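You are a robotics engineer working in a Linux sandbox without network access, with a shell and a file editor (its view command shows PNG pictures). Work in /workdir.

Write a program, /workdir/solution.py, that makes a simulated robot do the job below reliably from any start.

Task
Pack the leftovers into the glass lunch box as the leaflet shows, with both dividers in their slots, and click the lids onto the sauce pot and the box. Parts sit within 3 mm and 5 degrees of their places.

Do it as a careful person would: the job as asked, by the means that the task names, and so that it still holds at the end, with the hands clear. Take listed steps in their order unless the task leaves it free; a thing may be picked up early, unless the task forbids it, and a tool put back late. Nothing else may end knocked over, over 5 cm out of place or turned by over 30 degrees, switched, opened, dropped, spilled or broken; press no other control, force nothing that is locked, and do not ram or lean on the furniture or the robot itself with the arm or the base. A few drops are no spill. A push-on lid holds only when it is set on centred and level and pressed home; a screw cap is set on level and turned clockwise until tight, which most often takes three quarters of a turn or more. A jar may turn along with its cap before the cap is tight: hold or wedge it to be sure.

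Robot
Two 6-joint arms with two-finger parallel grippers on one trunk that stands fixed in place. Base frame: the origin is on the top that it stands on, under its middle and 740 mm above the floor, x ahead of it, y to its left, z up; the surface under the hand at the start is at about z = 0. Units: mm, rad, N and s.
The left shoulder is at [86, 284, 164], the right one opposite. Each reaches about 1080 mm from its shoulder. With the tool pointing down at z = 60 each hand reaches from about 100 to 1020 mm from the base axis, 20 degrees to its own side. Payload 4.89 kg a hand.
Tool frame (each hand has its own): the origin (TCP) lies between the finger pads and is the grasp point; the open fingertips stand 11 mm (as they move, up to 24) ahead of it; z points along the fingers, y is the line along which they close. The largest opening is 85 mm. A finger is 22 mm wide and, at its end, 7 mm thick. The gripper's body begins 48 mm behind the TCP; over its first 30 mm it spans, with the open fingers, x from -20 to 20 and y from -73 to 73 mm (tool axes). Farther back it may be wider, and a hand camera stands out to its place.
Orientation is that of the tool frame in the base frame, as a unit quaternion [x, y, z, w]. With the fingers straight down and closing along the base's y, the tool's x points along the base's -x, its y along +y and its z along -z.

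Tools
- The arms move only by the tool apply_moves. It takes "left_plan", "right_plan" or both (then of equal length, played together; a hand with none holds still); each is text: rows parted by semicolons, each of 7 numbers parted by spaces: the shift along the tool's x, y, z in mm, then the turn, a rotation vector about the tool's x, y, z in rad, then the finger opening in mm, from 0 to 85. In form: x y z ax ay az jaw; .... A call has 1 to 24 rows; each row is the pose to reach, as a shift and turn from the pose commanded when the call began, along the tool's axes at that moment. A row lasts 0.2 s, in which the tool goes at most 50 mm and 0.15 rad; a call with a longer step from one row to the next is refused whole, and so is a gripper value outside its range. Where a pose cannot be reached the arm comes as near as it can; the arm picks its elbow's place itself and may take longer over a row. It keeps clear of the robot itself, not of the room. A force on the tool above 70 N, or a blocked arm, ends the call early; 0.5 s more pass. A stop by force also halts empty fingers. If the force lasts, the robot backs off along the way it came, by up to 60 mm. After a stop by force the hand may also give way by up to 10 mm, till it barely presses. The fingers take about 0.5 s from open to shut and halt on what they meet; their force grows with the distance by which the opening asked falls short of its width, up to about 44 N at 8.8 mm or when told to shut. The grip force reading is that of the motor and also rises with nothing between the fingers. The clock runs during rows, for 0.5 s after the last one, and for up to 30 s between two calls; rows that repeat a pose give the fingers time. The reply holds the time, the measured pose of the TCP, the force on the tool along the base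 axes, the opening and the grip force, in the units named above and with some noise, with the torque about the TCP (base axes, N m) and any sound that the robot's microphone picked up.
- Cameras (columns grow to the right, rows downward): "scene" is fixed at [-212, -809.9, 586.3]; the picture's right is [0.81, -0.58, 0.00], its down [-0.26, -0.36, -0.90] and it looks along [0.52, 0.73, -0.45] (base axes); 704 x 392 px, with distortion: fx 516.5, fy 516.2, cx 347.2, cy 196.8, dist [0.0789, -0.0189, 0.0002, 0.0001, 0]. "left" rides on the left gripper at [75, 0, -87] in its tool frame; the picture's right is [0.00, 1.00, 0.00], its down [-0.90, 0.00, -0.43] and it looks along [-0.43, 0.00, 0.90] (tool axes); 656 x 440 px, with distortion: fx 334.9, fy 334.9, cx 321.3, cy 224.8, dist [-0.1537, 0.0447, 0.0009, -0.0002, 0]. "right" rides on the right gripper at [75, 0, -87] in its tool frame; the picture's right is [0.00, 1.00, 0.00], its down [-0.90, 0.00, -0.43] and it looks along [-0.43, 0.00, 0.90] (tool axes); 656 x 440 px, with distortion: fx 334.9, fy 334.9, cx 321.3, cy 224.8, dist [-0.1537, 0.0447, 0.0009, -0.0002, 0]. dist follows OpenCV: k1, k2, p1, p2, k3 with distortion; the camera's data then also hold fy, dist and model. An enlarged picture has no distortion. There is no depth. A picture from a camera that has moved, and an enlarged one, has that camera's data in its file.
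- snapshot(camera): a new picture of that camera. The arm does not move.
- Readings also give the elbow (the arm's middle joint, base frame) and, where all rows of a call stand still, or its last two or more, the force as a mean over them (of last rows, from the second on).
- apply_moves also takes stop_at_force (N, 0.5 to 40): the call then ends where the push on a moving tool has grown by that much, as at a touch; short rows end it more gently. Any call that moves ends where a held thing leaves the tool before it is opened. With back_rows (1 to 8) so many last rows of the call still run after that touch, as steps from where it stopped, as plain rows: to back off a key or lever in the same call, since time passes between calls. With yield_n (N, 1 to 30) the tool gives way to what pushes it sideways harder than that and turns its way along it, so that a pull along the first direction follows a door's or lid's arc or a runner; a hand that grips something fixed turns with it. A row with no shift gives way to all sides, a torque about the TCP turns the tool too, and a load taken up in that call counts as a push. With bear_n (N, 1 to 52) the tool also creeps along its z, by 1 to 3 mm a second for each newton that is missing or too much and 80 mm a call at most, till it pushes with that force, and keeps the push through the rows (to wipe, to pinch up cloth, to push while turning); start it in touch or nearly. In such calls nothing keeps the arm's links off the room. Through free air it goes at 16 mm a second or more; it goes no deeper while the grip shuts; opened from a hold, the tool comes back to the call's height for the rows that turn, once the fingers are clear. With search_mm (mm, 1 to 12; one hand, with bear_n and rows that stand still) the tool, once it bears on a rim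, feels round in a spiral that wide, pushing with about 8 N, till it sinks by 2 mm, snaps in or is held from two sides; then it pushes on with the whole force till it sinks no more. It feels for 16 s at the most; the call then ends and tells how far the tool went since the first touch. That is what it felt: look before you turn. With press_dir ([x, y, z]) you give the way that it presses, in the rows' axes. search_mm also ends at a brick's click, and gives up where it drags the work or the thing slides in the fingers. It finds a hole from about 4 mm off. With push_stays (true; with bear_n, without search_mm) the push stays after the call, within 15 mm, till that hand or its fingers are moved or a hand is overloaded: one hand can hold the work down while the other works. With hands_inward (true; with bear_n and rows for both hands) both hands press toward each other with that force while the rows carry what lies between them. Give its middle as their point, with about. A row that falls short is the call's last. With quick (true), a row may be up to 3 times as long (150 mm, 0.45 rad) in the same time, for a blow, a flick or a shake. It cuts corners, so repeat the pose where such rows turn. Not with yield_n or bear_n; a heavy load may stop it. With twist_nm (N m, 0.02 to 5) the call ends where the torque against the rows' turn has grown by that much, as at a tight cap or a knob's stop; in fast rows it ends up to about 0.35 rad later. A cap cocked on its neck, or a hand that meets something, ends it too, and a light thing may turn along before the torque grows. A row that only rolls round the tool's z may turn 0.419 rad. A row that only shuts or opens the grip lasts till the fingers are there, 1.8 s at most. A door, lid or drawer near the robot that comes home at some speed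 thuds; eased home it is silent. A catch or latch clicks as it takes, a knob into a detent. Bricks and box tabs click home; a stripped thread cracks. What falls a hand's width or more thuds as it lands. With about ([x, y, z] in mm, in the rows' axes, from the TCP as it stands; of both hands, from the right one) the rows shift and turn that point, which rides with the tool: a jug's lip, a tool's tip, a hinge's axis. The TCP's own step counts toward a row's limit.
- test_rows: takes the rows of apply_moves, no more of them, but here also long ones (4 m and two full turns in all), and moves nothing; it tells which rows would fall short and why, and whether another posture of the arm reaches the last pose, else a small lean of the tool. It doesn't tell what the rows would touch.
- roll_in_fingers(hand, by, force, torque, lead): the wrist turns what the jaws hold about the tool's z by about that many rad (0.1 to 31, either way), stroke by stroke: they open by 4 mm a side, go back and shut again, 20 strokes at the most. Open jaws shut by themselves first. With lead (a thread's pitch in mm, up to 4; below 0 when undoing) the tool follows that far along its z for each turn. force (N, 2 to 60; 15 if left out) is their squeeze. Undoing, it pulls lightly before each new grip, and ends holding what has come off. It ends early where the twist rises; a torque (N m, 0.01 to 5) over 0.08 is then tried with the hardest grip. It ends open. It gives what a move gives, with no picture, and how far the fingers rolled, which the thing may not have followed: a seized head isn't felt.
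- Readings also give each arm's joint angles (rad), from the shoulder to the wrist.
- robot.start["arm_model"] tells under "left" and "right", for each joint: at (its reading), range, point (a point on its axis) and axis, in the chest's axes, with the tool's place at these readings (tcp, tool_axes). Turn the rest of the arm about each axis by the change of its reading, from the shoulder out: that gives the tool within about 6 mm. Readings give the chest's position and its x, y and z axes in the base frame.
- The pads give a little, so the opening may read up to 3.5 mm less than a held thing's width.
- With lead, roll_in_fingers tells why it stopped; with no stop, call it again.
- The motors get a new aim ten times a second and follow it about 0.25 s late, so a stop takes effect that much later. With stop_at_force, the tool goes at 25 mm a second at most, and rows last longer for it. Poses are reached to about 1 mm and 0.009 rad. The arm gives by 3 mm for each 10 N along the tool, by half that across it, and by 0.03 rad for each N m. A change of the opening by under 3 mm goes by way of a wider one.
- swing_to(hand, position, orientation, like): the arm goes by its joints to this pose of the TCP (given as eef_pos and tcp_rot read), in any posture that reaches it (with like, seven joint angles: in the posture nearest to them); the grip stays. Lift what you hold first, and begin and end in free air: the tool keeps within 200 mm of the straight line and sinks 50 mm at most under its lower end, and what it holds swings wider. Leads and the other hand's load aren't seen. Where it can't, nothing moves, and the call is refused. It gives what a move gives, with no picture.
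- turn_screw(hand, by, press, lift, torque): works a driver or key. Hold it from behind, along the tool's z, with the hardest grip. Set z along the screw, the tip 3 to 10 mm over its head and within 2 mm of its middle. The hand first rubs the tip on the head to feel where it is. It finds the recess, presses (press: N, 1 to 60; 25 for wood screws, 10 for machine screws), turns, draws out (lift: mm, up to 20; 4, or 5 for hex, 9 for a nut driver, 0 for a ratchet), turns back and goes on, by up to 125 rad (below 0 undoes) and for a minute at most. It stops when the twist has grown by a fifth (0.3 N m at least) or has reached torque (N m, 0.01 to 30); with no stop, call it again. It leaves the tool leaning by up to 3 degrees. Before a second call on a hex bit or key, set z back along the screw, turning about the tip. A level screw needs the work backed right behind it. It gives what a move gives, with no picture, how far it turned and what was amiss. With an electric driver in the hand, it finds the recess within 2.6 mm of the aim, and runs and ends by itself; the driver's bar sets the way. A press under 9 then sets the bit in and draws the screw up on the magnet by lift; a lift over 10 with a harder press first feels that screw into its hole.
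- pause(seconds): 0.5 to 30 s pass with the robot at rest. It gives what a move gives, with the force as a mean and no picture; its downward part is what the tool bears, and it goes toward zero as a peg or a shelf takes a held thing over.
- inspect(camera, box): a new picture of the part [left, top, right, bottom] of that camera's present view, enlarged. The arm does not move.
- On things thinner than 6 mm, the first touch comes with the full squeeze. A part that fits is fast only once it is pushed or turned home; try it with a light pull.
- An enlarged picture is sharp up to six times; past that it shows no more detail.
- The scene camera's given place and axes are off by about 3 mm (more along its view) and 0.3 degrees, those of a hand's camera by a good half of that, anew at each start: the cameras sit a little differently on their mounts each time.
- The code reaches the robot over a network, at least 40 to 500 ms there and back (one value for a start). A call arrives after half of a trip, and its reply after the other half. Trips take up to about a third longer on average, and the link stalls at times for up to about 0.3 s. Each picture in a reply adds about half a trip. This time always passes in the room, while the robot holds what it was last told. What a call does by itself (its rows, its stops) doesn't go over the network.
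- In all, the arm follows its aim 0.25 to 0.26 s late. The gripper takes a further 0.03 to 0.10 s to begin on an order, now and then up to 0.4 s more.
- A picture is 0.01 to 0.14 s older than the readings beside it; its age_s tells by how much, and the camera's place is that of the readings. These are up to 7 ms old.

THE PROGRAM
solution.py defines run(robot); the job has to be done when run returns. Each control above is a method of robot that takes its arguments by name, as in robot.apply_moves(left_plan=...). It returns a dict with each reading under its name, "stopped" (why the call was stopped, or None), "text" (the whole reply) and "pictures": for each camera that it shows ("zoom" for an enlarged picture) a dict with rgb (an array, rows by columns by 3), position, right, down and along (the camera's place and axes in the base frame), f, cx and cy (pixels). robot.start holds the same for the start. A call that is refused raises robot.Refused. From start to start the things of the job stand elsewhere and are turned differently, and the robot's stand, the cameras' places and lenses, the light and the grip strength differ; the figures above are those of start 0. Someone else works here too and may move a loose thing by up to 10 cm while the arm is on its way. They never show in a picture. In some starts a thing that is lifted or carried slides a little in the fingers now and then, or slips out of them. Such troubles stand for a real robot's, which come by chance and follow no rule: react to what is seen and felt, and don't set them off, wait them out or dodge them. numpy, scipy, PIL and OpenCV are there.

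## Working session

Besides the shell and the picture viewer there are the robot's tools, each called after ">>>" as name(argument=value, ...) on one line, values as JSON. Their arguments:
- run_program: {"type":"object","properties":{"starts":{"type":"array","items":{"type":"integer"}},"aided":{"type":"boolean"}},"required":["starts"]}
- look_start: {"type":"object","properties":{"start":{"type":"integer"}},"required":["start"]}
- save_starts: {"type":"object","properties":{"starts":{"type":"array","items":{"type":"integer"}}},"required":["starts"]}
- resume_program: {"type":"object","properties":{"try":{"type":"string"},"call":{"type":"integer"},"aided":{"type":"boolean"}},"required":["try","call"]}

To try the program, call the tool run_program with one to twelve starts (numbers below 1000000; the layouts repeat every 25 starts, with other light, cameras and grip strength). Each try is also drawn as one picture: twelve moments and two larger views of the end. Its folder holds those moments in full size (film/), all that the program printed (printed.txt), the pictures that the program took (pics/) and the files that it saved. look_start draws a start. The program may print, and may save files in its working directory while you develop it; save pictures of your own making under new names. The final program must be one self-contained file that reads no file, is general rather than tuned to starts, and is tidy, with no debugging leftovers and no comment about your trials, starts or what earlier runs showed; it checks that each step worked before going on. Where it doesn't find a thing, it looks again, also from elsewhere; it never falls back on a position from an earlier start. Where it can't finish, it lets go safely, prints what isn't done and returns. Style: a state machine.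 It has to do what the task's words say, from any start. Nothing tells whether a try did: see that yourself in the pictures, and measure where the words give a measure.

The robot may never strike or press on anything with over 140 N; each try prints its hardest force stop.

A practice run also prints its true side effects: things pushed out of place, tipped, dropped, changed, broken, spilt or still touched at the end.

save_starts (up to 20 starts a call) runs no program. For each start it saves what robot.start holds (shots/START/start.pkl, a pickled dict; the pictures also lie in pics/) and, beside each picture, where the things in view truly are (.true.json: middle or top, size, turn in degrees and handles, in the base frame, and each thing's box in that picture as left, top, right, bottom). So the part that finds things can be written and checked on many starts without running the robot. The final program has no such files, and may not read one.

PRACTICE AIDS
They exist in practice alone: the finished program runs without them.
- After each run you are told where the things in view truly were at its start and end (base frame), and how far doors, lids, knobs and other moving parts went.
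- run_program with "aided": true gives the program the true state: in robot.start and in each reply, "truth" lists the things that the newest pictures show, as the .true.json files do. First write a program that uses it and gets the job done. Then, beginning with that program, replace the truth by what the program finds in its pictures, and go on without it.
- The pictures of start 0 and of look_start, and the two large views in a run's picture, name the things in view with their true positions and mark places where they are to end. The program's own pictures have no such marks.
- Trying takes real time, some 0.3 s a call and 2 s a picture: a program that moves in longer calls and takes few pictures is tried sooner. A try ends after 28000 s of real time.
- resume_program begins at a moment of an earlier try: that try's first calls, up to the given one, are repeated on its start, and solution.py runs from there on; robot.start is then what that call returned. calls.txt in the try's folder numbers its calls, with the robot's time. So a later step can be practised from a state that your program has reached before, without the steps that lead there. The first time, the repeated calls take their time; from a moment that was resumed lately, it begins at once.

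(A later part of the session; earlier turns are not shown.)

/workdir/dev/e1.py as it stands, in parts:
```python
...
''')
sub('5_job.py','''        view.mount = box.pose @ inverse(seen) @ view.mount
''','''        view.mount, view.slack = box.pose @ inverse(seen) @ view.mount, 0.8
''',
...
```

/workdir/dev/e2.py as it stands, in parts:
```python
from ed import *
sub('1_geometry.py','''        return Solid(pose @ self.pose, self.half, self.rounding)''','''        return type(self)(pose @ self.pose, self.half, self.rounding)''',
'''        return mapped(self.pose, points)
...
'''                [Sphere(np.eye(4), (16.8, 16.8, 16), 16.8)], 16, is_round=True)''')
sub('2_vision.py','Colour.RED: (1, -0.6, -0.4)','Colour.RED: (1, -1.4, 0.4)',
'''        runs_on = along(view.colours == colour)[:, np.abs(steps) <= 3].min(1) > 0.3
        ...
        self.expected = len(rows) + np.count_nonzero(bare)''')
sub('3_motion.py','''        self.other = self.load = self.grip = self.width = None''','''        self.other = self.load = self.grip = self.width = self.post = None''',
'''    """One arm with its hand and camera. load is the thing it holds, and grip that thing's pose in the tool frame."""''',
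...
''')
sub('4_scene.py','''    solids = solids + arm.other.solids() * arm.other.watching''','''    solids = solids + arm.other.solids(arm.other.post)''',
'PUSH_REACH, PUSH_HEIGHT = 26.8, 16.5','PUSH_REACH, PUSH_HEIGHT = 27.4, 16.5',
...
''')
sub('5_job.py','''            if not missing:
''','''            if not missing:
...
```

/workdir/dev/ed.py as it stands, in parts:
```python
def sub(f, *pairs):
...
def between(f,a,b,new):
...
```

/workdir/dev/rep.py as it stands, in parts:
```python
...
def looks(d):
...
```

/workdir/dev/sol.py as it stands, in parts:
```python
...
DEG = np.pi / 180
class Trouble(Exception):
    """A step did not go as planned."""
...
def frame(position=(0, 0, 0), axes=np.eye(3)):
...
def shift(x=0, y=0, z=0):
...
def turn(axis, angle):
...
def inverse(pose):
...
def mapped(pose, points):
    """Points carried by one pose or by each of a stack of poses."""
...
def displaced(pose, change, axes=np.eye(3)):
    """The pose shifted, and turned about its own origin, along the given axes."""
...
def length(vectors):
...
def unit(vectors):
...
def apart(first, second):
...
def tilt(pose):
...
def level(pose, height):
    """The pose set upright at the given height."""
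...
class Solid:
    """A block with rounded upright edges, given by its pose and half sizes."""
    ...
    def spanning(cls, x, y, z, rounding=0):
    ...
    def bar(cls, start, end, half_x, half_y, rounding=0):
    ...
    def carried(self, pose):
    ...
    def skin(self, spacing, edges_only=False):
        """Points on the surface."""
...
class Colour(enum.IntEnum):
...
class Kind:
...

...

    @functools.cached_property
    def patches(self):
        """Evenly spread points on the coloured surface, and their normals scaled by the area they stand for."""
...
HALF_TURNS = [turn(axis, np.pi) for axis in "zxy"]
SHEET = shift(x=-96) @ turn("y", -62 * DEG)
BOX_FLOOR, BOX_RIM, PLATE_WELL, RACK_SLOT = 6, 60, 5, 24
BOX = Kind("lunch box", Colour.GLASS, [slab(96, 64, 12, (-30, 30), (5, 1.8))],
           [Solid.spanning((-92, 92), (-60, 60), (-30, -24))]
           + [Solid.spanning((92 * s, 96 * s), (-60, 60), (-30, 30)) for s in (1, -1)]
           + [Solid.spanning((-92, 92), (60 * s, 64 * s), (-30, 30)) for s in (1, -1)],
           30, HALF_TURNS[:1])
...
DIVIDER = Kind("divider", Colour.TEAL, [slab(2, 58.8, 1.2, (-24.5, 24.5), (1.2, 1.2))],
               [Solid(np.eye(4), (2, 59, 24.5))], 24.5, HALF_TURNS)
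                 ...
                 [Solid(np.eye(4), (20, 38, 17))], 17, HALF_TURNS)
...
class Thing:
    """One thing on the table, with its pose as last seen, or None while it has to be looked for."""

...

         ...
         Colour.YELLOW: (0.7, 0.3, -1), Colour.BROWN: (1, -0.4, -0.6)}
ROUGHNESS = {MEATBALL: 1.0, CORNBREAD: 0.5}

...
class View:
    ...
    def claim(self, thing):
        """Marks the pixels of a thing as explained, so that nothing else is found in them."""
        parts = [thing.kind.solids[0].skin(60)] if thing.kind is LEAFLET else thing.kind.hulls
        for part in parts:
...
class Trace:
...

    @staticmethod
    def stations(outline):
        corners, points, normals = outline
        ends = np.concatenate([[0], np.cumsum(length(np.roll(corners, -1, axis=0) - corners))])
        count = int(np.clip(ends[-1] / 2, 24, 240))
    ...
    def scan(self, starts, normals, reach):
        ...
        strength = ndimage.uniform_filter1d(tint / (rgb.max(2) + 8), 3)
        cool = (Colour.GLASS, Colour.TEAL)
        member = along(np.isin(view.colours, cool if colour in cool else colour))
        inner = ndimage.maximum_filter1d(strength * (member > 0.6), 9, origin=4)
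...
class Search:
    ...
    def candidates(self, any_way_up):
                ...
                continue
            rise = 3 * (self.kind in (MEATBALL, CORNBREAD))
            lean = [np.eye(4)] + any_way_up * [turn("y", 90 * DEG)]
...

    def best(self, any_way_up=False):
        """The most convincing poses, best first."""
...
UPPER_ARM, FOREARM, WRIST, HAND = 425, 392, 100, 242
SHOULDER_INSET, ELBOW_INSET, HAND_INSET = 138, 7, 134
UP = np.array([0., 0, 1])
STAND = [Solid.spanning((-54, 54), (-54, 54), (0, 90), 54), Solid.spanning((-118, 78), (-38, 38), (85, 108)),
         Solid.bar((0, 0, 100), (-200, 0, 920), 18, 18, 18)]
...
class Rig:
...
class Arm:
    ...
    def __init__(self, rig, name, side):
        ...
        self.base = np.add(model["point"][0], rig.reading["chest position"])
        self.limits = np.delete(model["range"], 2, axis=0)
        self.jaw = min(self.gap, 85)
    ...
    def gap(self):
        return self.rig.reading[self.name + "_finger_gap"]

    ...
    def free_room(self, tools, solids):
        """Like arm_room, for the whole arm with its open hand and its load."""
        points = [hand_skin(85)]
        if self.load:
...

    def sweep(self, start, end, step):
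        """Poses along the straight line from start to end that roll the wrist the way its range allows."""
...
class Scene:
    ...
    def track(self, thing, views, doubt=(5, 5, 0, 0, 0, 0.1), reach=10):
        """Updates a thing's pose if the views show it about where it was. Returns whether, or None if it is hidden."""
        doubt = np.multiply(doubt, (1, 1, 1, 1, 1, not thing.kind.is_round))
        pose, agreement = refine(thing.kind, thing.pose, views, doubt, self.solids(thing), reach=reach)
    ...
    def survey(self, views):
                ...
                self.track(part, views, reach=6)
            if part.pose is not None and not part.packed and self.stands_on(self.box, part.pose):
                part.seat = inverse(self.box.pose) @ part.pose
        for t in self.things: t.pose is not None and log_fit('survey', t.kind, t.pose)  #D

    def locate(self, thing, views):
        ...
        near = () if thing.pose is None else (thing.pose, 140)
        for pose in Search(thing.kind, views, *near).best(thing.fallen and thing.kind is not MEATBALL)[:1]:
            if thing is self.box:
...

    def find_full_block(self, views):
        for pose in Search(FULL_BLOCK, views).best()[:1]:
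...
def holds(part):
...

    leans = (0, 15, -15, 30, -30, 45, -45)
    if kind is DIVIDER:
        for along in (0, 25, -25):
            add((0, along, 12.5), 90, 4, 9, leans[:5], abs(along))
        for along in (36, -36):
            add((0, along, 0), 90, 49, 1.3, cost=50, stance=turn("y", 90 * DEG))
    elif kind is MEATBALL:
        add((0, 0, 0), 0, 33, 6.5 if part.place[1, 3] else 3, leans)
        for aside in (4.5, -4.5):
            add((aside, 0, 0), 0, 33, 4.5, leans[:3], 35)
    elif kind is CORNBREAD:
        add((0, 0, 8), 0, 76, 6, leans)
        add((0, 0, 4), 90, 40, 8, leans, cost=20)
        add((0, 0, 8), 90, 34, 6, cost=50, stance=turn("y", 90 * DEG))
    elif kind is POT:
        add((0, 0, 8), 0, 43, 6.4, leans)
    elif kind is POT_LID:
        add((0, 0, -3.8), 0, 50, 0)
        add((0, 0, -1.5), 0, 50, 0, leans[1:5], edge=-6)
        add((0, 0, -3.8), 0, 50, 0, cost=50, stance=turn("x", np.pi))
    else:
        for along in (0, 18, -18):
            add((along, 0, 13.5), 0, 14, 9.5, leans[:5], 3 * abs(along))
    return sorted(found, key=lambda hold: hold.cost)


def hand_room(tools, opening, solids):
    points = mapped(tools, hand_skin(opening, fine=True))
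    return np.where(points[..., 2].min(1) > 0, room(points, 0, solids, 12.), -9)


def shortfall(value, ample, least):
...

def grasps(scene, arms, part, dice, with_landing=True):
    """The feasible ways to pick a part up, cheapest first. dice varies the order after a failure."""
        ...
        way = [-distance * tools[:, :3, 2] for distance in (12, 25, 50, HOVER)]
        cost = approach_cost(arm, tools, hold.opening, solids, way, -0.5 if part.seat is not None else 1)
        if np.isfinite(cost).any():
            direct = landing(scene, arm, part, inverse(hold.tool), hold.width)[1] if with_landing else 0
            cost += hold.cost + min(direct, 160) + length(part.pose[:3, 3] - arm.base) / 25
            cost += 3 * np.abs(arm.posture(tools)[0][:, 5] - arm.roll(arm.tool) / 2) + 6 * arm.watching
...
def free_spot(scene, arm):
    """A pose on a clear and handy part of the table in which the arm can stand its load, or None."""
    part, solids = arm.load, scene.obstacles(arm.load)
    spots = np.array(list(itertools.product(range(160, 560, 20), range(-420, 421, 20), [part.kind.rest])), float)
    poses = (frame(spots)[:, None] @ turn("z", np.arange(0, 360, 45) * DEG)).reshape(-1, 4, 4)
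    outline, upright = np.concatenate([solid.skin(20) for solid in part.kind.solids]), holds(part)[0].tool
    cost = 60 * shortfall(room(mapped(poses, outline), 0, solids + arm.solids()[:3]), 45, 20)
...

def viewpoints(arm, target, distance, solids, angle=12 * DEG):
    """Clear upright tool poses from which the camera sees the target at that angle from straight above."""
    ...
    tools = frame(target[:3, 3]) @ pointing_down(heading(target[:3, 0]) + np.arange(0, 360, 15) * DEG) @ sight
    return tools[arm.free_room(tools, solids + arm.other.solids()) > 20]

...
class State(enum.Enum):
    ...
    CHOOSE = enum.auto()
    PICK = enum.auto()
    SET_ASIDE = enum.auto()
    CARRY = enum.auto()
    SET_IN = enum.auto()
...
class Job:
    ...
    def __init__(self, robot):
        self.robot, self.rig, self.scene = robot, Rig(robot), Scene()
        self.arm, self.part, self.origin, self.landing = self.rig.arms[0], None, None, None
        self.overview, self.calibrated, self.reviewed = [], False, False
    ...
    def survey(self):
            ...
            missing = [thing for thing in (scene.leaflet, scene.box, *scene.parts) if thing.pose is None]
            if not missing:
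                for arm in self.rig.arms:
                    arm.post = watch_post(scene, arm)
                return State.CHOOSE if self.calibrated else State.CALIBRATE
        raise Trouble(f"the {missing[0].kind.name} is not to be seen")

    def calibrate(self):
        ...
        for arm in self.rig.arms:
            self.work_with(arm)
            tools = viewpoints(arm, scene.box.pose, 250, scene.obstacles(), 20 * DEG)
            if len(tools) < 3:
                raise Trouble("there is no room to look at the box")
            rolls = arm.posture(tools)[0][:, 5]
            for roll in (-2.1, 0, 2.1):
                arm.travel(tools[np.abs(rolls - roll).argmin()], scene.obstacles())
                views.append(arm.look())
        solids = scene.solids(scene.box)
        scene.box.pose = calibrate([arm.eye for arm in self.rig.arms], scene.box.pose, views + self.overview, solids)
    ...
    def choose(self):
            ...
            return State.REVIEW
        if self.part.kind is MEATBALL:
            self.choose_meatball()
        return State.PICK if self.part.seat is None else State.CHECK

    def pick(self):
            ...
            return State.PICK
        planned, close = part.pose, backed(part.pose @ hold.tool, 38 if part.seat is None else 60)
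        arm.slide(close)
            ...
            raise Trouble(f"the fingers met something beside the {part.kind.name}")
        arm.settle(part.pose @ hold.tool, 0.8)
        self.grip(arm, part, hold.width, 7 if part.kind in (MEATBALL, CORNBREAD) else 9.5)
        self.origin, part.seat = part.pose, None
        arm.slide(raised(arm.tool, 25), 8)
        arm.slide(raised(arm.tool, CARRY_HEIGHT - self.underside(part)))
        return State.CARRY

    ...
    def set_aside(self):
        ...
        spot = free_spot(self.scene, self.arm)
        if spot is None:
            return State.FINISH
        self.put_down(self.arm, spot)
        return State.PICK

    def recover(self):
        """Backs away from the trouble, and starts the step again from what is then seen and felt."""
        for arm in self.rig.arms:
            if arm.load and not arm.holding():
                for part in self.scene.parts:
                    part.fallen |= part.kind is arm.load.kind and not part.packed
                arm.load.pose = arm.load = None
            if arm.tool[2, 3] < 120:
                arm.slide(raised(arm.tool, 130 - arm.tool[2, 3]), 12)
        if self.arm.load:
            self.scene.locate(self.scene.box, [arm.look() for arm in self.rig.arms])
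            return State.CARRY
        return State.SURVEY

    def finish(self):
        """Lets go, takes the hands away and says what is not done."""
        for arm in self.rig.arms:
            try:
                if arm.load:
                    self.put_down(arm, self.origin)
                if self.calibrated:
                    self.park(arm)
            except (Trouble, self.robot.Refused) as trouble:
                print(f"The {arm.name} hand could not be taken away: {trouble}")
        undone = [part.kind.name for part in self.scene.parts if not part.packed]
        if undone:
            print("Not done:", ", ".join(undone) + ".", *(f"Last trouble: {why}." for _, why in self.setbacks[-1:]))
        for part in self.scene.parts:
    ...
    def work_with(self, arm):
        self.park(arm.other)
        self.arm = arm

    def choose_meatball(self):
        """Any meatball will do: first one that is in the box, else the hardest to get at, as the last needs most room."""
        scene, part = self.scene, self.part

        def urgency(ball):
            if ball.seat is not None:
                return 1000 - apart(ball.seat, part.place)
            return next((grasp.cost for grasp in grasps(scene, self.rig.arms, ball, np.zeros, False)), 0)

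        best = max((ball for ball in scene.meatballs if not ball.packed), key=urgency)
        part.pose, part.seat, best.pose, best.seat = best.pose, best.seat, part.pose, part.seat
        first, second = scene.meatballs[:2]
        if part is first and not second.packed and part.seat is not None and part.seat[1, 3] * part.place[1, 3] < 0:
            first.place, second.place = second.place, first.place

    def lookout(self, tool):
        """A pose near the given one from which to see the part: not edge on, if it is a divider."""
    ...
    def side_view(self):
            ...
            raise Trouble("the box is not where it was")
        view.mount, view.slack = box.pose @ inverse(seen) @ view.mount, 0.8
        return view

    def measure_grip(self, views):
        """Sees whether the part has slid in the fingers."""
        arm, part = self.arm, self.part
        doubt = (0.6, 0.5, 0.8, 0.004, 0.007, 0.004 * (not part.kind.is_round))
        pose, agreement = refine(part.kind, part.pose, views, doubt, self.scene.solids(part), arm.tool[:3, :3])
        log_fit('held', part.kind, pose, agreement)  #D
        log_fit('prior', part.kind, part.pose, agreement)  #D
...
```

View /workdir/pics/a.png

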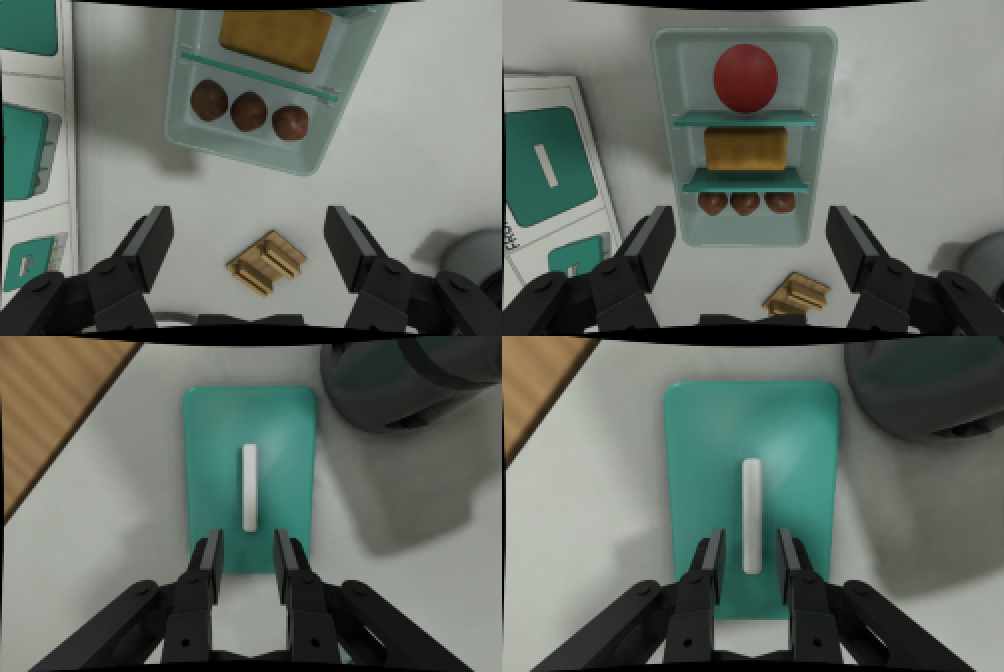

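```bash
cd /workdir/dev; cat > e3.py <<'EOF'
from ed import *
sub('1_geometry.py','''    """One thing on the table, with its pose as last seen, or None while it has to be looked for."""''',
'''    """One thing on the table, with its pose as last seen, or None. If it has fallen it may lie any way up."""''')
sub('2_vision.py','''ROUGHNESS = {''','''COOL, WARM = (Colour.GLASS, Colour.TEAL), (Colour.RED, Colour.YELLOW, Colour.BROWN, Colour.WOOD)
ROUGHNESS = {''',
'''        cool = (Colour.GLASS, Colour.TEAL)
        member = along(np.isin(view.colours, cool if colour in cool else colour))''','''        member = along(np.isin(view.colours, COOL if colour in COOL else colour))''')
between('2_vision.py','''        parts = [thing.kind.solids[0].skin(60)] if''','''    @functools.cached_property''','''        if thing.kind is LEAFLET:
            self.blank(self.unclaimed, thing.solids()[0].skin(60), 2)
            return
        unlike = self.unclaimed & np.isin(self.colours, WARM if thing.kind.colour in COOL else Colour.TEAL)
        self.blank(self.unclaimed, mapped(thing.pose, thing.kind.hulls[0]), 2)
        self.unclaimed |= unlike

''')
between('2_vision.py','''            rise = 3 * (self.kind in''','''    def best(self''','''            rise = 3 * (any_way_up or self.kind in (MEATBALL, CORNBREAD))
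            for stance in STANCES[:1 + any_way_up]:
                racked = self.kind is DIVIDER and stance is STANCES[0]
                start = shift(*seed[:2, 3], BOX_FLOOR * racked - self.kind.underside(stance)) @ stance
                yield self.anneal(self.scattered(start, (size / 4 + 12 * any_way_up,) * 2 + (0, 0, 0, np.pi), 400),
                                  (size / 6, size / 6, rise, 0, 0, 0.2), 8)
            if any_way_up:
                poses = self.scattered(shift(z=15) @ seed, (size / 2, size / 2, 35, 0, 0, 0), 2000)
                poses[:, :3, :3] = Rotation.random(len(poses), self.dice).as_matrix()
                yield self.anneal(poses, (size / 5, size / 5, size / 4, 0.3, 0.3, 0.3), 20)

''')
sub('1_geometry.py','''    @functools.cached_property
    def patches''','''    def underside(self, pose):
        return min(solid.carried(pose).skin(12)[:, 2].min() for solid in self.solids)

    @functools.cached_property
    def patches''',
'''SHEET = shift''','''STANCES = [np.eye(4), turn("y", 90 * DEG)]
SHEET = shift''')
sub('3_motion.py','''        self.limits = np.delete''','''        self.foot = Solid.bar(self.base * (1, 1, 0), self.base + 70 * UP, *[FOOT_RADIUS] * 3)
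        self.limits = np.delete''',
'''SHOULDER_INSET, ELBOW_INSET, HAND_INSET = 138, 7, 134''','''SHOULDER_INSET, ELBOW_INSET, HAND_INSET, FOOT_RADIUS = 138, 7, 134, 105''')
between('3_motion.py','''        points = [hand_skin(85)]''','''    def sweep(''','''        least = np.minimum(self.arm_room(tools, solids), room(mapped(tools, hand_skin(85)), 0, solids))
        if self.load:
            points = np.concatenate([solid.skin(25) for solid in self.load.kind.solids])
            least = np.minimum(least, room(mapped(tools @ self.grip, points), 0, [*solids, self.foot, TABLE]))
        return least

''')
sub('3_motion.py','''STAND = [''','''TABLE = Solid.spanning((-500, 1000), (-1000, 1000), (-200, 0))
STAND = [''')
sub('4_scene.py','''        doubt = np.multiply(doubt, (1, 1, 1, 1, 1, not thing.kind.is_round))''',
'''        doubt = np.multiply(doubt, (1, 1, 1, 1, 1, not thing.kind.is_round or abs(thing.pose[2, 2]) < 0.9))''',
'''            if part.pose is not None and not part.packed and self.stands_on(self.box, part.pose):
                part.seat = inverse(self.box.pose) @ part.pose
''','''                self.note_seat(part)
''',
'''.best(thing.fallen and thing.kind is not MEATBALL)''','''.best(thing.fallen)''',
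'''    def find_full_block(''','''    def note_seat(self, part):
        """Notes whether the part stands in the box as it will in the end, be it at another place."""
        seat = inverse(self.box.pose) @ part.pose
        upright = tilt(seat) < 5 * DEG and abs(seat[2, 3] - part.place[2, 3]) < 3
        part.seat = seat if upright and self.stands_on(self.box, part.pose) else None

    def examine(self, part, views, spot, reach):
        """Finds how a fallen part lies, from views all round a spot. Returns whether they show it."""
        kind, part.pose = part.kind, None
        for thing, view in itertools.product(self.things, views):
            if thing.pose is not None and thing not in (self.box, self.plate):
                view.claim(thing)
        doubt = (4, 4, 4, *np.multiply(0.1 * (kind is not MEATBALL), (1, 1, not kind.is_round)))
        guesses = Search(kind, views, spot, reach).best(True)[:4]
        fits = [refine(kind, frame(pose[:3, 3]) if kind is MEATBALL else pose, views, doubt, self.solids(),
                       pose[:3, :3], 7) for pose in guesses]
        for f in fits: log_fit('study', kind, *f)  #D
        pose, agreement = max(fits, key=lambda fit: fit[1] or 0, default=(None, None))
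        if not agreement or agreement < AGREEMENT:
            return False
        if pose[2, 2] < 0 and kind is not POT:
            pose = pose @ shift(z=kind.hulls[0][:, 2].min() + kind.hulls[0][:, 2].max()) @ HALF_TURNS[1]
        part.pose = self.settled(kind, pose)
        self.note_seat(part)
        return True

    def settled(self, kind, pose):
        """The pose made level and set on the surface below it, if it is nearly so."""
        axis = max([*pose[:3, :3].T, *-pose[:3, :3].T], key=lambda axis: axis[2])
        levelled = displaced(pose, np.array([0, 0, 0, *np.cross(axis, UP)]))
        height = kind.underside(levelled) - self.support(pose)
        return raised(levelled, -height) if kind.radius * length(axis[:2]) < 2 and abs(height) < 2.5 else pose

    def find_full_block(''')
between('4_scene.py','''    if kind is DIVIDER:
        for along in (0, 25''','''    else:
        for along in (0, 18''','''    if kind is DIVIDER:
        for along in (0, 25, -25):
            add((0, along, 12.5), 90, 4, 14, cost=abs(along))
            add((0, along, 12.5), 90, 4, 8, leans[:5], 15 + abs(along))
        slope = np.arcsin(part.pose[2, 2])
        for along, pitch, side in itertools.product((44, -44, 28, -28), (0, 25, -25), (1, -1)):
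            if abs(slope) < 45 * DEG:
                low = 11 * abs(np.sin(pitch * DEG)) - 1.3 - 24.5 * abs(np.sin(slope))
                add((0, along, low), 90, round(49 * np.cos(slope) + 4 * abs(np.sin(slope))), 0, [pitch],
                    100 - abs(along), turn("y", 90 * DEG + side * slope))
    elif kind is MEATBALL:
        add((0, 0, 0), 0, 33, 6.5 if part.place[1, 3] else 3, leans)
        for aside in (4.5, -4.5):
            add((aside, 0, 0), 0, 33, 4.5, leans[:3], 35)
        add((0, 0, 0), 0, 33, 1, leans[:3], 200)
    elif kind is CORNBREAD:
        add((0, 0, 8), 0, 76, 6, leans)
        add((0, 0, 4), 90, 40, 8, leans, cost=20)
        if tipped:
            add((0, 0, 0), 0, 76, 8, steep)
            add((0, 0, 8), 90, 34, 6, cost=50, stance=STANCES[1])
    elif kind is POT:
        add((0, 0, 8), 0, 43, 6.4, leans + steep * tipped)
    elif kind is POT_LID:
        add((0, 0, -3.8), 0, 50, 0)
        add((0, 0, -1.2), 0, 50, 0, leans[1:], edge=-6)
        if tipped:
            add((0, 0, -1.2), 0, 50, 0, leans[5:], stance=HALF_TURNS[1], edge=-6)
            add((0, 0, 0), 0, 50, 9, steep)
''')
sub('4_scene.py','''    leans = (0, 15, -15, 30, -30, 45, -45)
''','''    leans, steep = (0, 15, -15, 30, -30, 45, -45), (60, -60, 75, -75, 90, -90)
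    tipped = bool(tilt(part.pose) > 30 * DEG)
''',
'''            cost += hold.cost + min(direct, 160) + length''','''            regrip = 160 if can_stand(part.kind, inverse(hold.tool)) else 300
            cost += hold.cost + min(direct, regrip) + length''',
'''-0.5 if part.seat is not None else 1)''','''-0.5 if part.fallen or part.seat is not None else 1)''',
'''def grasps(''','''def can_stand(kind, grip):
    """Whether a thing held with that grip can be stood upright on the table."""
    return kind is not DIVIDER and mapped(inverse(grip), hand_skin(50))[:, 2].min() > -kind.rest


def grasps(''',
'''    return tools[arm.free_room(tools, solids + arm.other.solids()) > 20]''','''    return tools[arm.free_room(tools, solids + arm.other.solids(arm.other.post)) > 20]''',
'''def viewpoints(''','''def meetings(scene, giver):
    """The ways for the other hand to take a hand's load in the air, best first: the load's pose, and the grasp."""
    part, taker, found = giver.load, giver.other, []
    given = inverse(giver.grip)
    hand, solids = [solid.carried(given) for solid in hand_solids(min(giver.gap + 10, 85))], scene.obstacles(part)
    spots = frame(list(itertools.product((300, 370, 440), (-80, 0, 80), (150, 210))))
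    spots = (spots[:, None] @ turn("z", np.arange(-60, 61, 15) * DEG)).reshape(-1, 4, 4)
    for hold in holds(part):
        tools = part.kind.twins @ hold.tool
        if hold.opening < min(hold.width + 16, 85) or tilt(hold.tool) < 130 * DEG:
            continue
        gaps = np.min([room(mapped(backed(tools, back), hand_skin(hold.opening)), 0, hand) for back in (0, 25, 50)], 0)
        costs = hold.cost + 100 * shortfall(gaps, 30, 8) - 100 * tools[:, :3, 2] @ given[:3, 2]
        for index in np.argsort(costs)[:min(4, np.isfinite(costs).sum())]:
            up = -unit(given[:3, 2] + tools[index, :3, 2])
            left = giver.side * unit(tools[index, :3, 2] - given[:3, 2])
            poses = spots @ frame(axes=[np.cross(left, up), left, up])
            cost = costs[index] + poses[:, 2, 3] / 10
            for arm, each in ((giver, poses @ given), (taker, poses @ tools[index])):
                cost += 60 * shortfall(np.minimum(*(arm.free_room(backed(each, back), solids) for back in (0, HOVER))),
                                       50, 20)
                cost += 30 * np.abs(arm.posture(each)[0][:, 4] - np.pi / 2) ** 2
            found += [(poses[best], Grasp(taker, part.kind.twins[index], hold, cost[best]))
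                      for best in np.argsort(cost)[:2] if np.isfinite(cost[best])]
    return sorted(found, key=lambda meeting: meeting[1].cost)


def viewpoints(''',
'''    part, solids = arm.load, scene.obstacles(arm.load)
''','''    part, solids = arm.load, scene.obstacles(arm.load)
    if not can_stand(part.kind, arm.grip):
        return None
''')
sub('5_job.py','''    PICK = enum.auto()
    SET_ASIDE = enum.auto()
''','''    STUDY = enum.auto()
    PICK = enum.auto()
    SET_ASIDE = enum.auto()
    HAND_OVER = enum.auto()
''',
'''        self.arm, self.part, self.origin, self.landing = self.rig.arms[0], None, None, None''',
'''        self.arm = self.rig.arms[0]
        self.part = self.origin = self.landing = self.lost_at = None''',
'''            if not missing:
                for arm in self.rig.arms:
                    arm.post = watch_post(scene, arm)
                return State.CHOOSE if self.calibrated else State.CALIBRATE
''','''            if scene.box.pose is not None:
                for arm in self.rig.arms:
                    arm.post = watch_post(scene, arm)
            if not missing:
                return State.CHOOSE if self.calibrated else State.CALIBRATE
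        if self.lost_at is not None and [thing.kind for thing in missing] == [self.part.kind]:
            missing[0].pose, self.part.pose = self.part.pose, None
            return State.STUDY
        self.suspect_fall(missing[0].kind)
''',
'''            self.work_with(arm)
            tools = viewpoints(arm, scene.box.pose, 250, scene.obstacles(), 20 * DEG)
            if len(tools) < 3:
                raise Trouble("there is no room to look at the box")
            rolls = arm.posture(tools)[0][:, 5]
            for roll in (-2.1, 0, 2.1):
                arm.travel(tools[np.abs(rolls - roll).argmin()], scene.obstacles())
                views.append(arm.look())
''','''            views += self.look_round(arm, viewpoints(arm, scene.box.pose, 250, scene.obstacles(), 20 * DEG), 3)
''',
'''        if self.part.kind is MEATBALL:
            self.choose_meatball()
        return State.PICK if self.part.seat is None else State.CHECK
''','''        if self.part.kind is MEATBALL or self.part.kind is DIVIDER and self.setbacks:
            self.choose_among_alike()
        if self.part.fallen:
            return State.STUDY
        return State.PICK if self.part.seat is None else State.CHECK

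    def study(self):
        """Looks at a fallen part from all sides, or round the spot where it was lost, to see how it lies."""
        part, scene = self.part, self.scene
        spot, distance, reach = (level(self.lost_at, 20), 330, 300) if part.pose is None else (part.pose, 240, 70)
        spot = frame(spot[:3, 3])
        posts = {arm: viewpoints(arm, spot, distance, scene.obstacles(), 33 * DEG) for arm in self.rig.arms}
        arm = max(posts, key=lambda each: len(posts[each]))
        views = self.look_round(arm, posts[arm], 5)
        if not scene.examine(part, views, spot, reach):
            raise Trouble(f"it is not clear how the {part.kind.name} lies")
        if apart(part.pose, spot) > 70 or reach > 70:
            return State.STUDY
        return State.PICK if part.seat is None else State.CHECK
''',
'''38 if part.seat is None else 60)''','''60 if scene.stands_on(scene.box, part.pose) else 38)''',
'''        arm.settle(part.pose @ hold.tool, 0.8)
''','''        arm.settle(part.pose @ hold.tool, 0.8)
        if part.kind is DIVIDER and hold.width > 10 and arm.feel(raised(arm.tool, -7), 0.7, 2):
            arm.slide(raised(arm.tool, fingertip(hold.width) - fingertip(hold.opening)))
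''',
'''        self.origin, part.seat = part.pose, None
        arm.slide(raised(arm.tool, 25), 8)
        arm.slide(raised(arm.tool, CARRY_HEIGHT - self.underside(part)))
''','''        self.origin, part.seat, part.fallen = part.pose, None, False
        self.lift(arm)
''',
'''        if spot is None:
            return State.FINISH
        self.put_down(self.arm, spot)
        return State.PICK
''','''        if spot is None:
            return State.HAND_OVER
        self.put_down(self.arm, spot)
        return State.PICK

    def hand_over(self):
        """Passes the part to the other hand, which takes it so that it can hold it upright."""
        giver, taker, part, scene = self.arm, self.arm.other, self.part, self.scene
        for pose, grasp in meetings(scene, giver)[:8]:
            tool = pose @ inverse(giver.grip)
            if giver.route(tool, scene.obstacles(part) + taker.solids()) and giver.can_reach(tool[None]):
                break
        else:
            return State.FINISH
        log('  NOTE meet', pose[:3, 3], round(grasp.cost), grasp.hold.cost, round(180 - tilt(tool) / DEG))  #D
        giver.grip = giver.grip @ grasp.twin
        giver.travel(tool, scene.obstacles(part))
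        taker.travel(backed(part.pose @ grasp.hold.tool, HOVER), scene.obstacles(), grasp.hold.opening)
        self.measure_grip([giver.look(), taker.look()])
        goal = part.pose @ grasp.hold.tool
        taker.slide(backed(goal, 40))
        taker.feel(goal)
        if apart(taker.tool, goal) > 4:
            taker.slide(backed(goal, HOVER))
            raise Trouble(f"the {taker.name} hand did not get to the {part.kind.name}")
        self.grip(taker, part, grasp.hold.width, 9.5)
        giver.load = None
        giver.set_jaw(min(giver.width + 14, 85))
        giver.slide(backed(giver.tool, HOVER))
        self.work_with(taker)
        return State.CARRY
''',
'''                for part in self.scene.parts:
                    part.fallen |= part.kind is arm.load.kind and not part.packed
                arm.load.pose = arm.load = None
''','''                self.suspect_fall(arm.load.kind)
                self.lost_at, arm.load.pose, arm.load = arm.load.pose, None, None
''',
'''            self.scene.locate(self.scene.box, [arm''','''            self.work_with(self.arm)
            self.scene.locate(self.scene.box, [arm''',
'''        self.park(arm.other)
        self.arm = arm
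''','''        self.arm = arm
        self.park(arm.other)

    def suspect_fall(self, kind):
        for part in self.scene.parts:
            part.fallen |= part.kind is kind and not part.packed

    def look_round(self, arm, tools, count):
        """Pictures from so many of the viewpoints, spread as evenly as they allow."""
        if len(tools) < 3:
            raise Trouble("there is no room to look round")
        self.work_with(arm)
        rolls, views = arm.posture(tools)[0][:, 5], []
        for share in (np.arange(count) + 0.5) / count:
            arm.travel(tools[np.argsort(rolls)[int(share * len(tools))]], self.scene.obstacles(), 85)
            views.append(arm.look())
        return views
''',
'''    @staticmethod
    def underside(part):
        return min(solid.skin(50)[:, 2].min() for solid in part.solids())
''','''    def lift(self, arm):
        """Lifts the load to the carrying height, first drawing it away from an arm's foot if it is that close."""
        part = arm.load
        for each in self.rig.arms:
            outline = np.concatenate([solid.skin(12) for solid in part.solids()])
            nearest = min((outline - each.base) * (1, 1, 0), key=length)
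            if length(nearest) < FOOT_RADIUS + 8:
                arm.slide(raised(arm.tool, 5))
                arm.slide(frame(unit(nearest) * (FOOT_RADIUS + 10) - nearest) @ arm.tool, 8)
        arm.slide(raised(arm.tool, 25), 8)
        arm.slide(raised(arm.tool, max(0, CARRY_HEIGHT - part.kind.underside(part.pose))))
''',
'''        pose, agreement = refine(part.kind, part.pose, views, doubt, self.scene.solids(part), arm.tool[:3, :3])
''','''        views[1].slack, axes, fits = 0.8, arm.tool[:3, :3], []
        for swing, slide in itertools.product((0, 0.15, -0.15), (0, 8, 16)):
            guess = displaced(arm.tool, np.array([0, 0, 0, 0, swing, 0]), axes) @ arm.grip
            fits.append(refine(part.kind, raised(guess, -slide), views, np.multiply(doubt, 5 if fits else 1),
                               self.scene.solids(part), axes))
            if (fits[-1][1] or 0) > 0.88:
                break
        pose, agreement = max(fits, key=lambda fit: (fit[1] or 0) + 0.06 * (fit is fits[0]))
''',
'''        view.mount, view.slack = box.pose @ inverse(seen) @ view.mount, 0.8
''','''        view.mount = box.pose @ inverse(seen) @ view.mount
''',
'''        """Sees whether the part has slid in the fingers."""''','''        """Sees how the part sits in the fingers, from the holding hand's view and the other's, which is less exact."""''')
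between('5_job.py','    def choose_meatball(self):','    def lookout(','''    def choose_among_alike(self):
        """Takes first one that is in the box, else the hardest to get at, since the last needs the best grip."""
        scene, part = self.scene, self.part
        alike = [each for each in scene.parts if each.kind is part.kind and not each.packed]

        def urgency(each):
            if scene.stands_on(scene.box, each.pose):
                return 1000 - apart(each.pose, scene.box.pose @ part.place)
            return next((grasp.cost for grasp in grasps(scene, self.rig.arms, each, np.zeros, False)), 0)

        best = max(alike, key=urgency)
        part.pose, part.seat, best.pose, best.seat = best.pose, best.seat, part.pose, part.seat
        for other in alike[1:]:
            mirrored = np.allclose(other.place[1, 3], -part.place[1, 3])
            nearer = apart(part.pose, scene.box.pose @ other.place) < apart(part.pose, scene.box.pose @ part.place)
            if mirrored and nearer and scene.stands_on(scene.box, part.pose):
                part.place, other.place = other.place, part.place

''')
EOF
python3 e3.py; cd ..; cat >> src/debug.py <<'EOF'
DRILL = None
if DRILL:
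    _choose, _carry = Job.choose, Job.carry
    def choose(self):
        sc = self.scene
        if 'rng' not in DBG:
            DBG['rng'] = np.random.default_rng(int(self.robot.start['pictures']['left']['rgb'].sum())); DBG['drops'] = {}
        want = [sc.parts[i] for i in DRILL]
        keep = sc.parts; self.reviewed = True
        if all(p.packed for p in want): return State.FINISH
        sc.parts = want + [p for p in keep if p not in want]
        return _choose(self)
    def carry(self):
        arm, part, rng = self.arm, self.part, DBG['rng']
        if part not in DBG['drops']:
            DBG['drops'][part] = 1
            self.landing = landing(self.scene, arm, part, arm.grip, arm.width)[0]
            way = arm.sweep(arm.tool, self.over_landing(CARRY_HEIGHT), 32)
            k = max(1, int(rng.uniform(.15, .8) * len(way)))
            rows = arm.rows(way[:k + 2], arm.jaw); key = list(rows)[0]; r = rows[key].split(';')
            r = r[:k - 1] + [' '.join(x.split()[:6] + [str(min(85, arm.width + 6))]) for x in r[k - 1:]]
            self.rig.move(**{key: ';'.join(r)}); arm.set_jaw(0)
            raise Trouble('DRILL DROP')
        return _carry(self)
    Job.choose, Job.carry = choose, carry
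EOF
python3 dev/build.py dev dev/sol.py; cat > dev/v9.py <<'EOF'
from v5 import *
S.LEVEL=1
for st,n,k in ((14,53,4),(27,369,12)):
    rig,sc=setup('017',st,n); A,B=[L for L in looks(f'/workdir/runs/017_start{st}') if L['n']>=n][:2]
    j=Job.__new__(Job); j.scene=sc; j.part=sc.things[k]; j.arm=a=rig.arms[A['arm']=='right']; put(a,A['tool']); a.grip=inverse(a.tool)@j.part.pose
    va,b=view(A),view(B); seen,q=refine(BOX,sc.box.pose,[b],(5,5,0,0,0,0),sc.solids(sc.box)); b.mount=sc.box.pose@inverse(seen)@b.mount
    DBG['truth']=A['truth']; t=time.time(); j.measure_grip([va,b]); print(time.time()-t)
S.LEVEL=0
rig,sc=setup('017',14,40)
for p,pose in ((sc.dividers[0],shift(380,-120,2)@turn('z',.5)@STANCES[1]),(sc.pot_lid,shift(380,-120,5.5)@HALF_TURNS[1]),(sc.pot,shift(380,-120,21)@STANCES[1]),(sc.cornbread,shift(380,-120,20)@STANCES[1])):
    old=p.pose; p.pose=pose; p.fallen=True; t=time.time(); g=grasps(sc,rig.arms,p,np.zeros)
    if not g: print(p.kind.name,'none'); p.pose=old; continue
    g=g[0]; a=g.arm; p.pose=p.pose@g.twin; T=p.pose@g.hold.tool; put(a,raised(T,70)); a.load,a.grip=p,inverse(g.hold.tool); rig.reading[a.name+'_finger_gap']=g.hold.width
    f=free_spot(sc,a); m=meetings(sc,a)
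    print(p.kind.name,a.name,round(g.cost),'tilt',round(180-tilt(T)/DEG),'spot',f is not None,'meet',len(m),m and (m[0][0][:3,3],round(m[0][1].cost),m[0][1].hold.cost,round(180-tilt(m[0][0]@g.hold.tool)/DEG)),round(time.time()-t,1))
    a.load=None; p.pose=old; put(a,a.post)
EOF
python3 dev/v9.py
```

```text
  fit held divider [346.8 119.4  90.8] tilt 0.1 q 0.72 ERR [-0.2 -4.6  7.8] y0.4 truetilt 11
  fit prior divider [346.9 120.1  97.7] tilt 0.1 q 0.72 ERR [-0.1 -3.9 14.7] y0.4 truetilt 11
  SLID [ 0.177 -0.704  6.945 -0.     0.001 -0.001]
1.1622703075408936
  fit held box lid [ 363.  -158.6   90.3] tilt 11.0 q 0.88 ERR [-1.  -0.6  0.3] y0.6 truetilt 10
  fit prior box lid [ 364.  -160.2   92.5] tilt 1.1 q 0.88 ERR [ 0.  -2.2  2.5] y0.4 truetilt 10
  SLID [-2.153  0.956  1.751  0.018 -0.188 -0.002]
0.9326026439666748
divider right 377 tilt 0 spot False meet 80 (array([440.,  80., 150.]), 47, 25.0, 45) 5.0
pot lid none
sauce pot right 273 tilt 36 spot True meet 0 [] 1.8
cornbread right 252 tilt 45 spot True meet 28 (array([300., -80., 150.]), 125, 20.0, 68) 2.6
```

```bash
cd /workdir; ls; ls dev runs | head -150; wc -l src/*.py
```

```text
dev
old
pics
runs
shots
solution.py
src
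start0
dev:
base0.py
base1.py
build.py
e1.py
e2.py
e3.py
ed.py
lg.sh
mont.py
rep.py
sol.py
sol_old.py
sum.py
t1.py
t10.py
t11.py
t2.py
t3.py
t4.py
t5.py
t6.py
t7.py
t8.py
t9.py
u1.py
u2.py
u3.py
u4.py
u5.py
u6.py
u7.py
u8.py
u9.py
util.py
v1.py
v2.py
v3.py
v4.py
v5.py
v6.py
v7.py
v8.py
v9.py

runs:
002_start1
004_start1
005_start1
006_start1
007_start1
008_start1
009_start1
010_start1
011_start1
012_start0
012_start10
012_start11
012_start12
012_start2
012_start3
012_start4
012_start5
012_start6
012_start7
012_start8
012_start9
013_start1
013_start8
014_start12
014_start3
015_start0
015_start1
015_start10
015_start11
015_start13
015_start2
015_start4
015_start5
015_start6
015_start7
015_start8
015_start9
016_start0
016_start1
016_start10
016_start11
016_start13
016_start2
016_start4
016_start5
016_start6
016_start7
016_start8
016_start9
017_start14
017_start25
017_start26
017_start27
017_start28
017_start29
017_start30
017_start31
017_start32
017_start33
017_start34
017_start37
   309 src/1_geometry.py
   365 src/2_vision.py
   282 src/3_motion.py
   397 src/4_scene.py
   539 src/5_job.py
    69 src/debug.py
  1961 total
```

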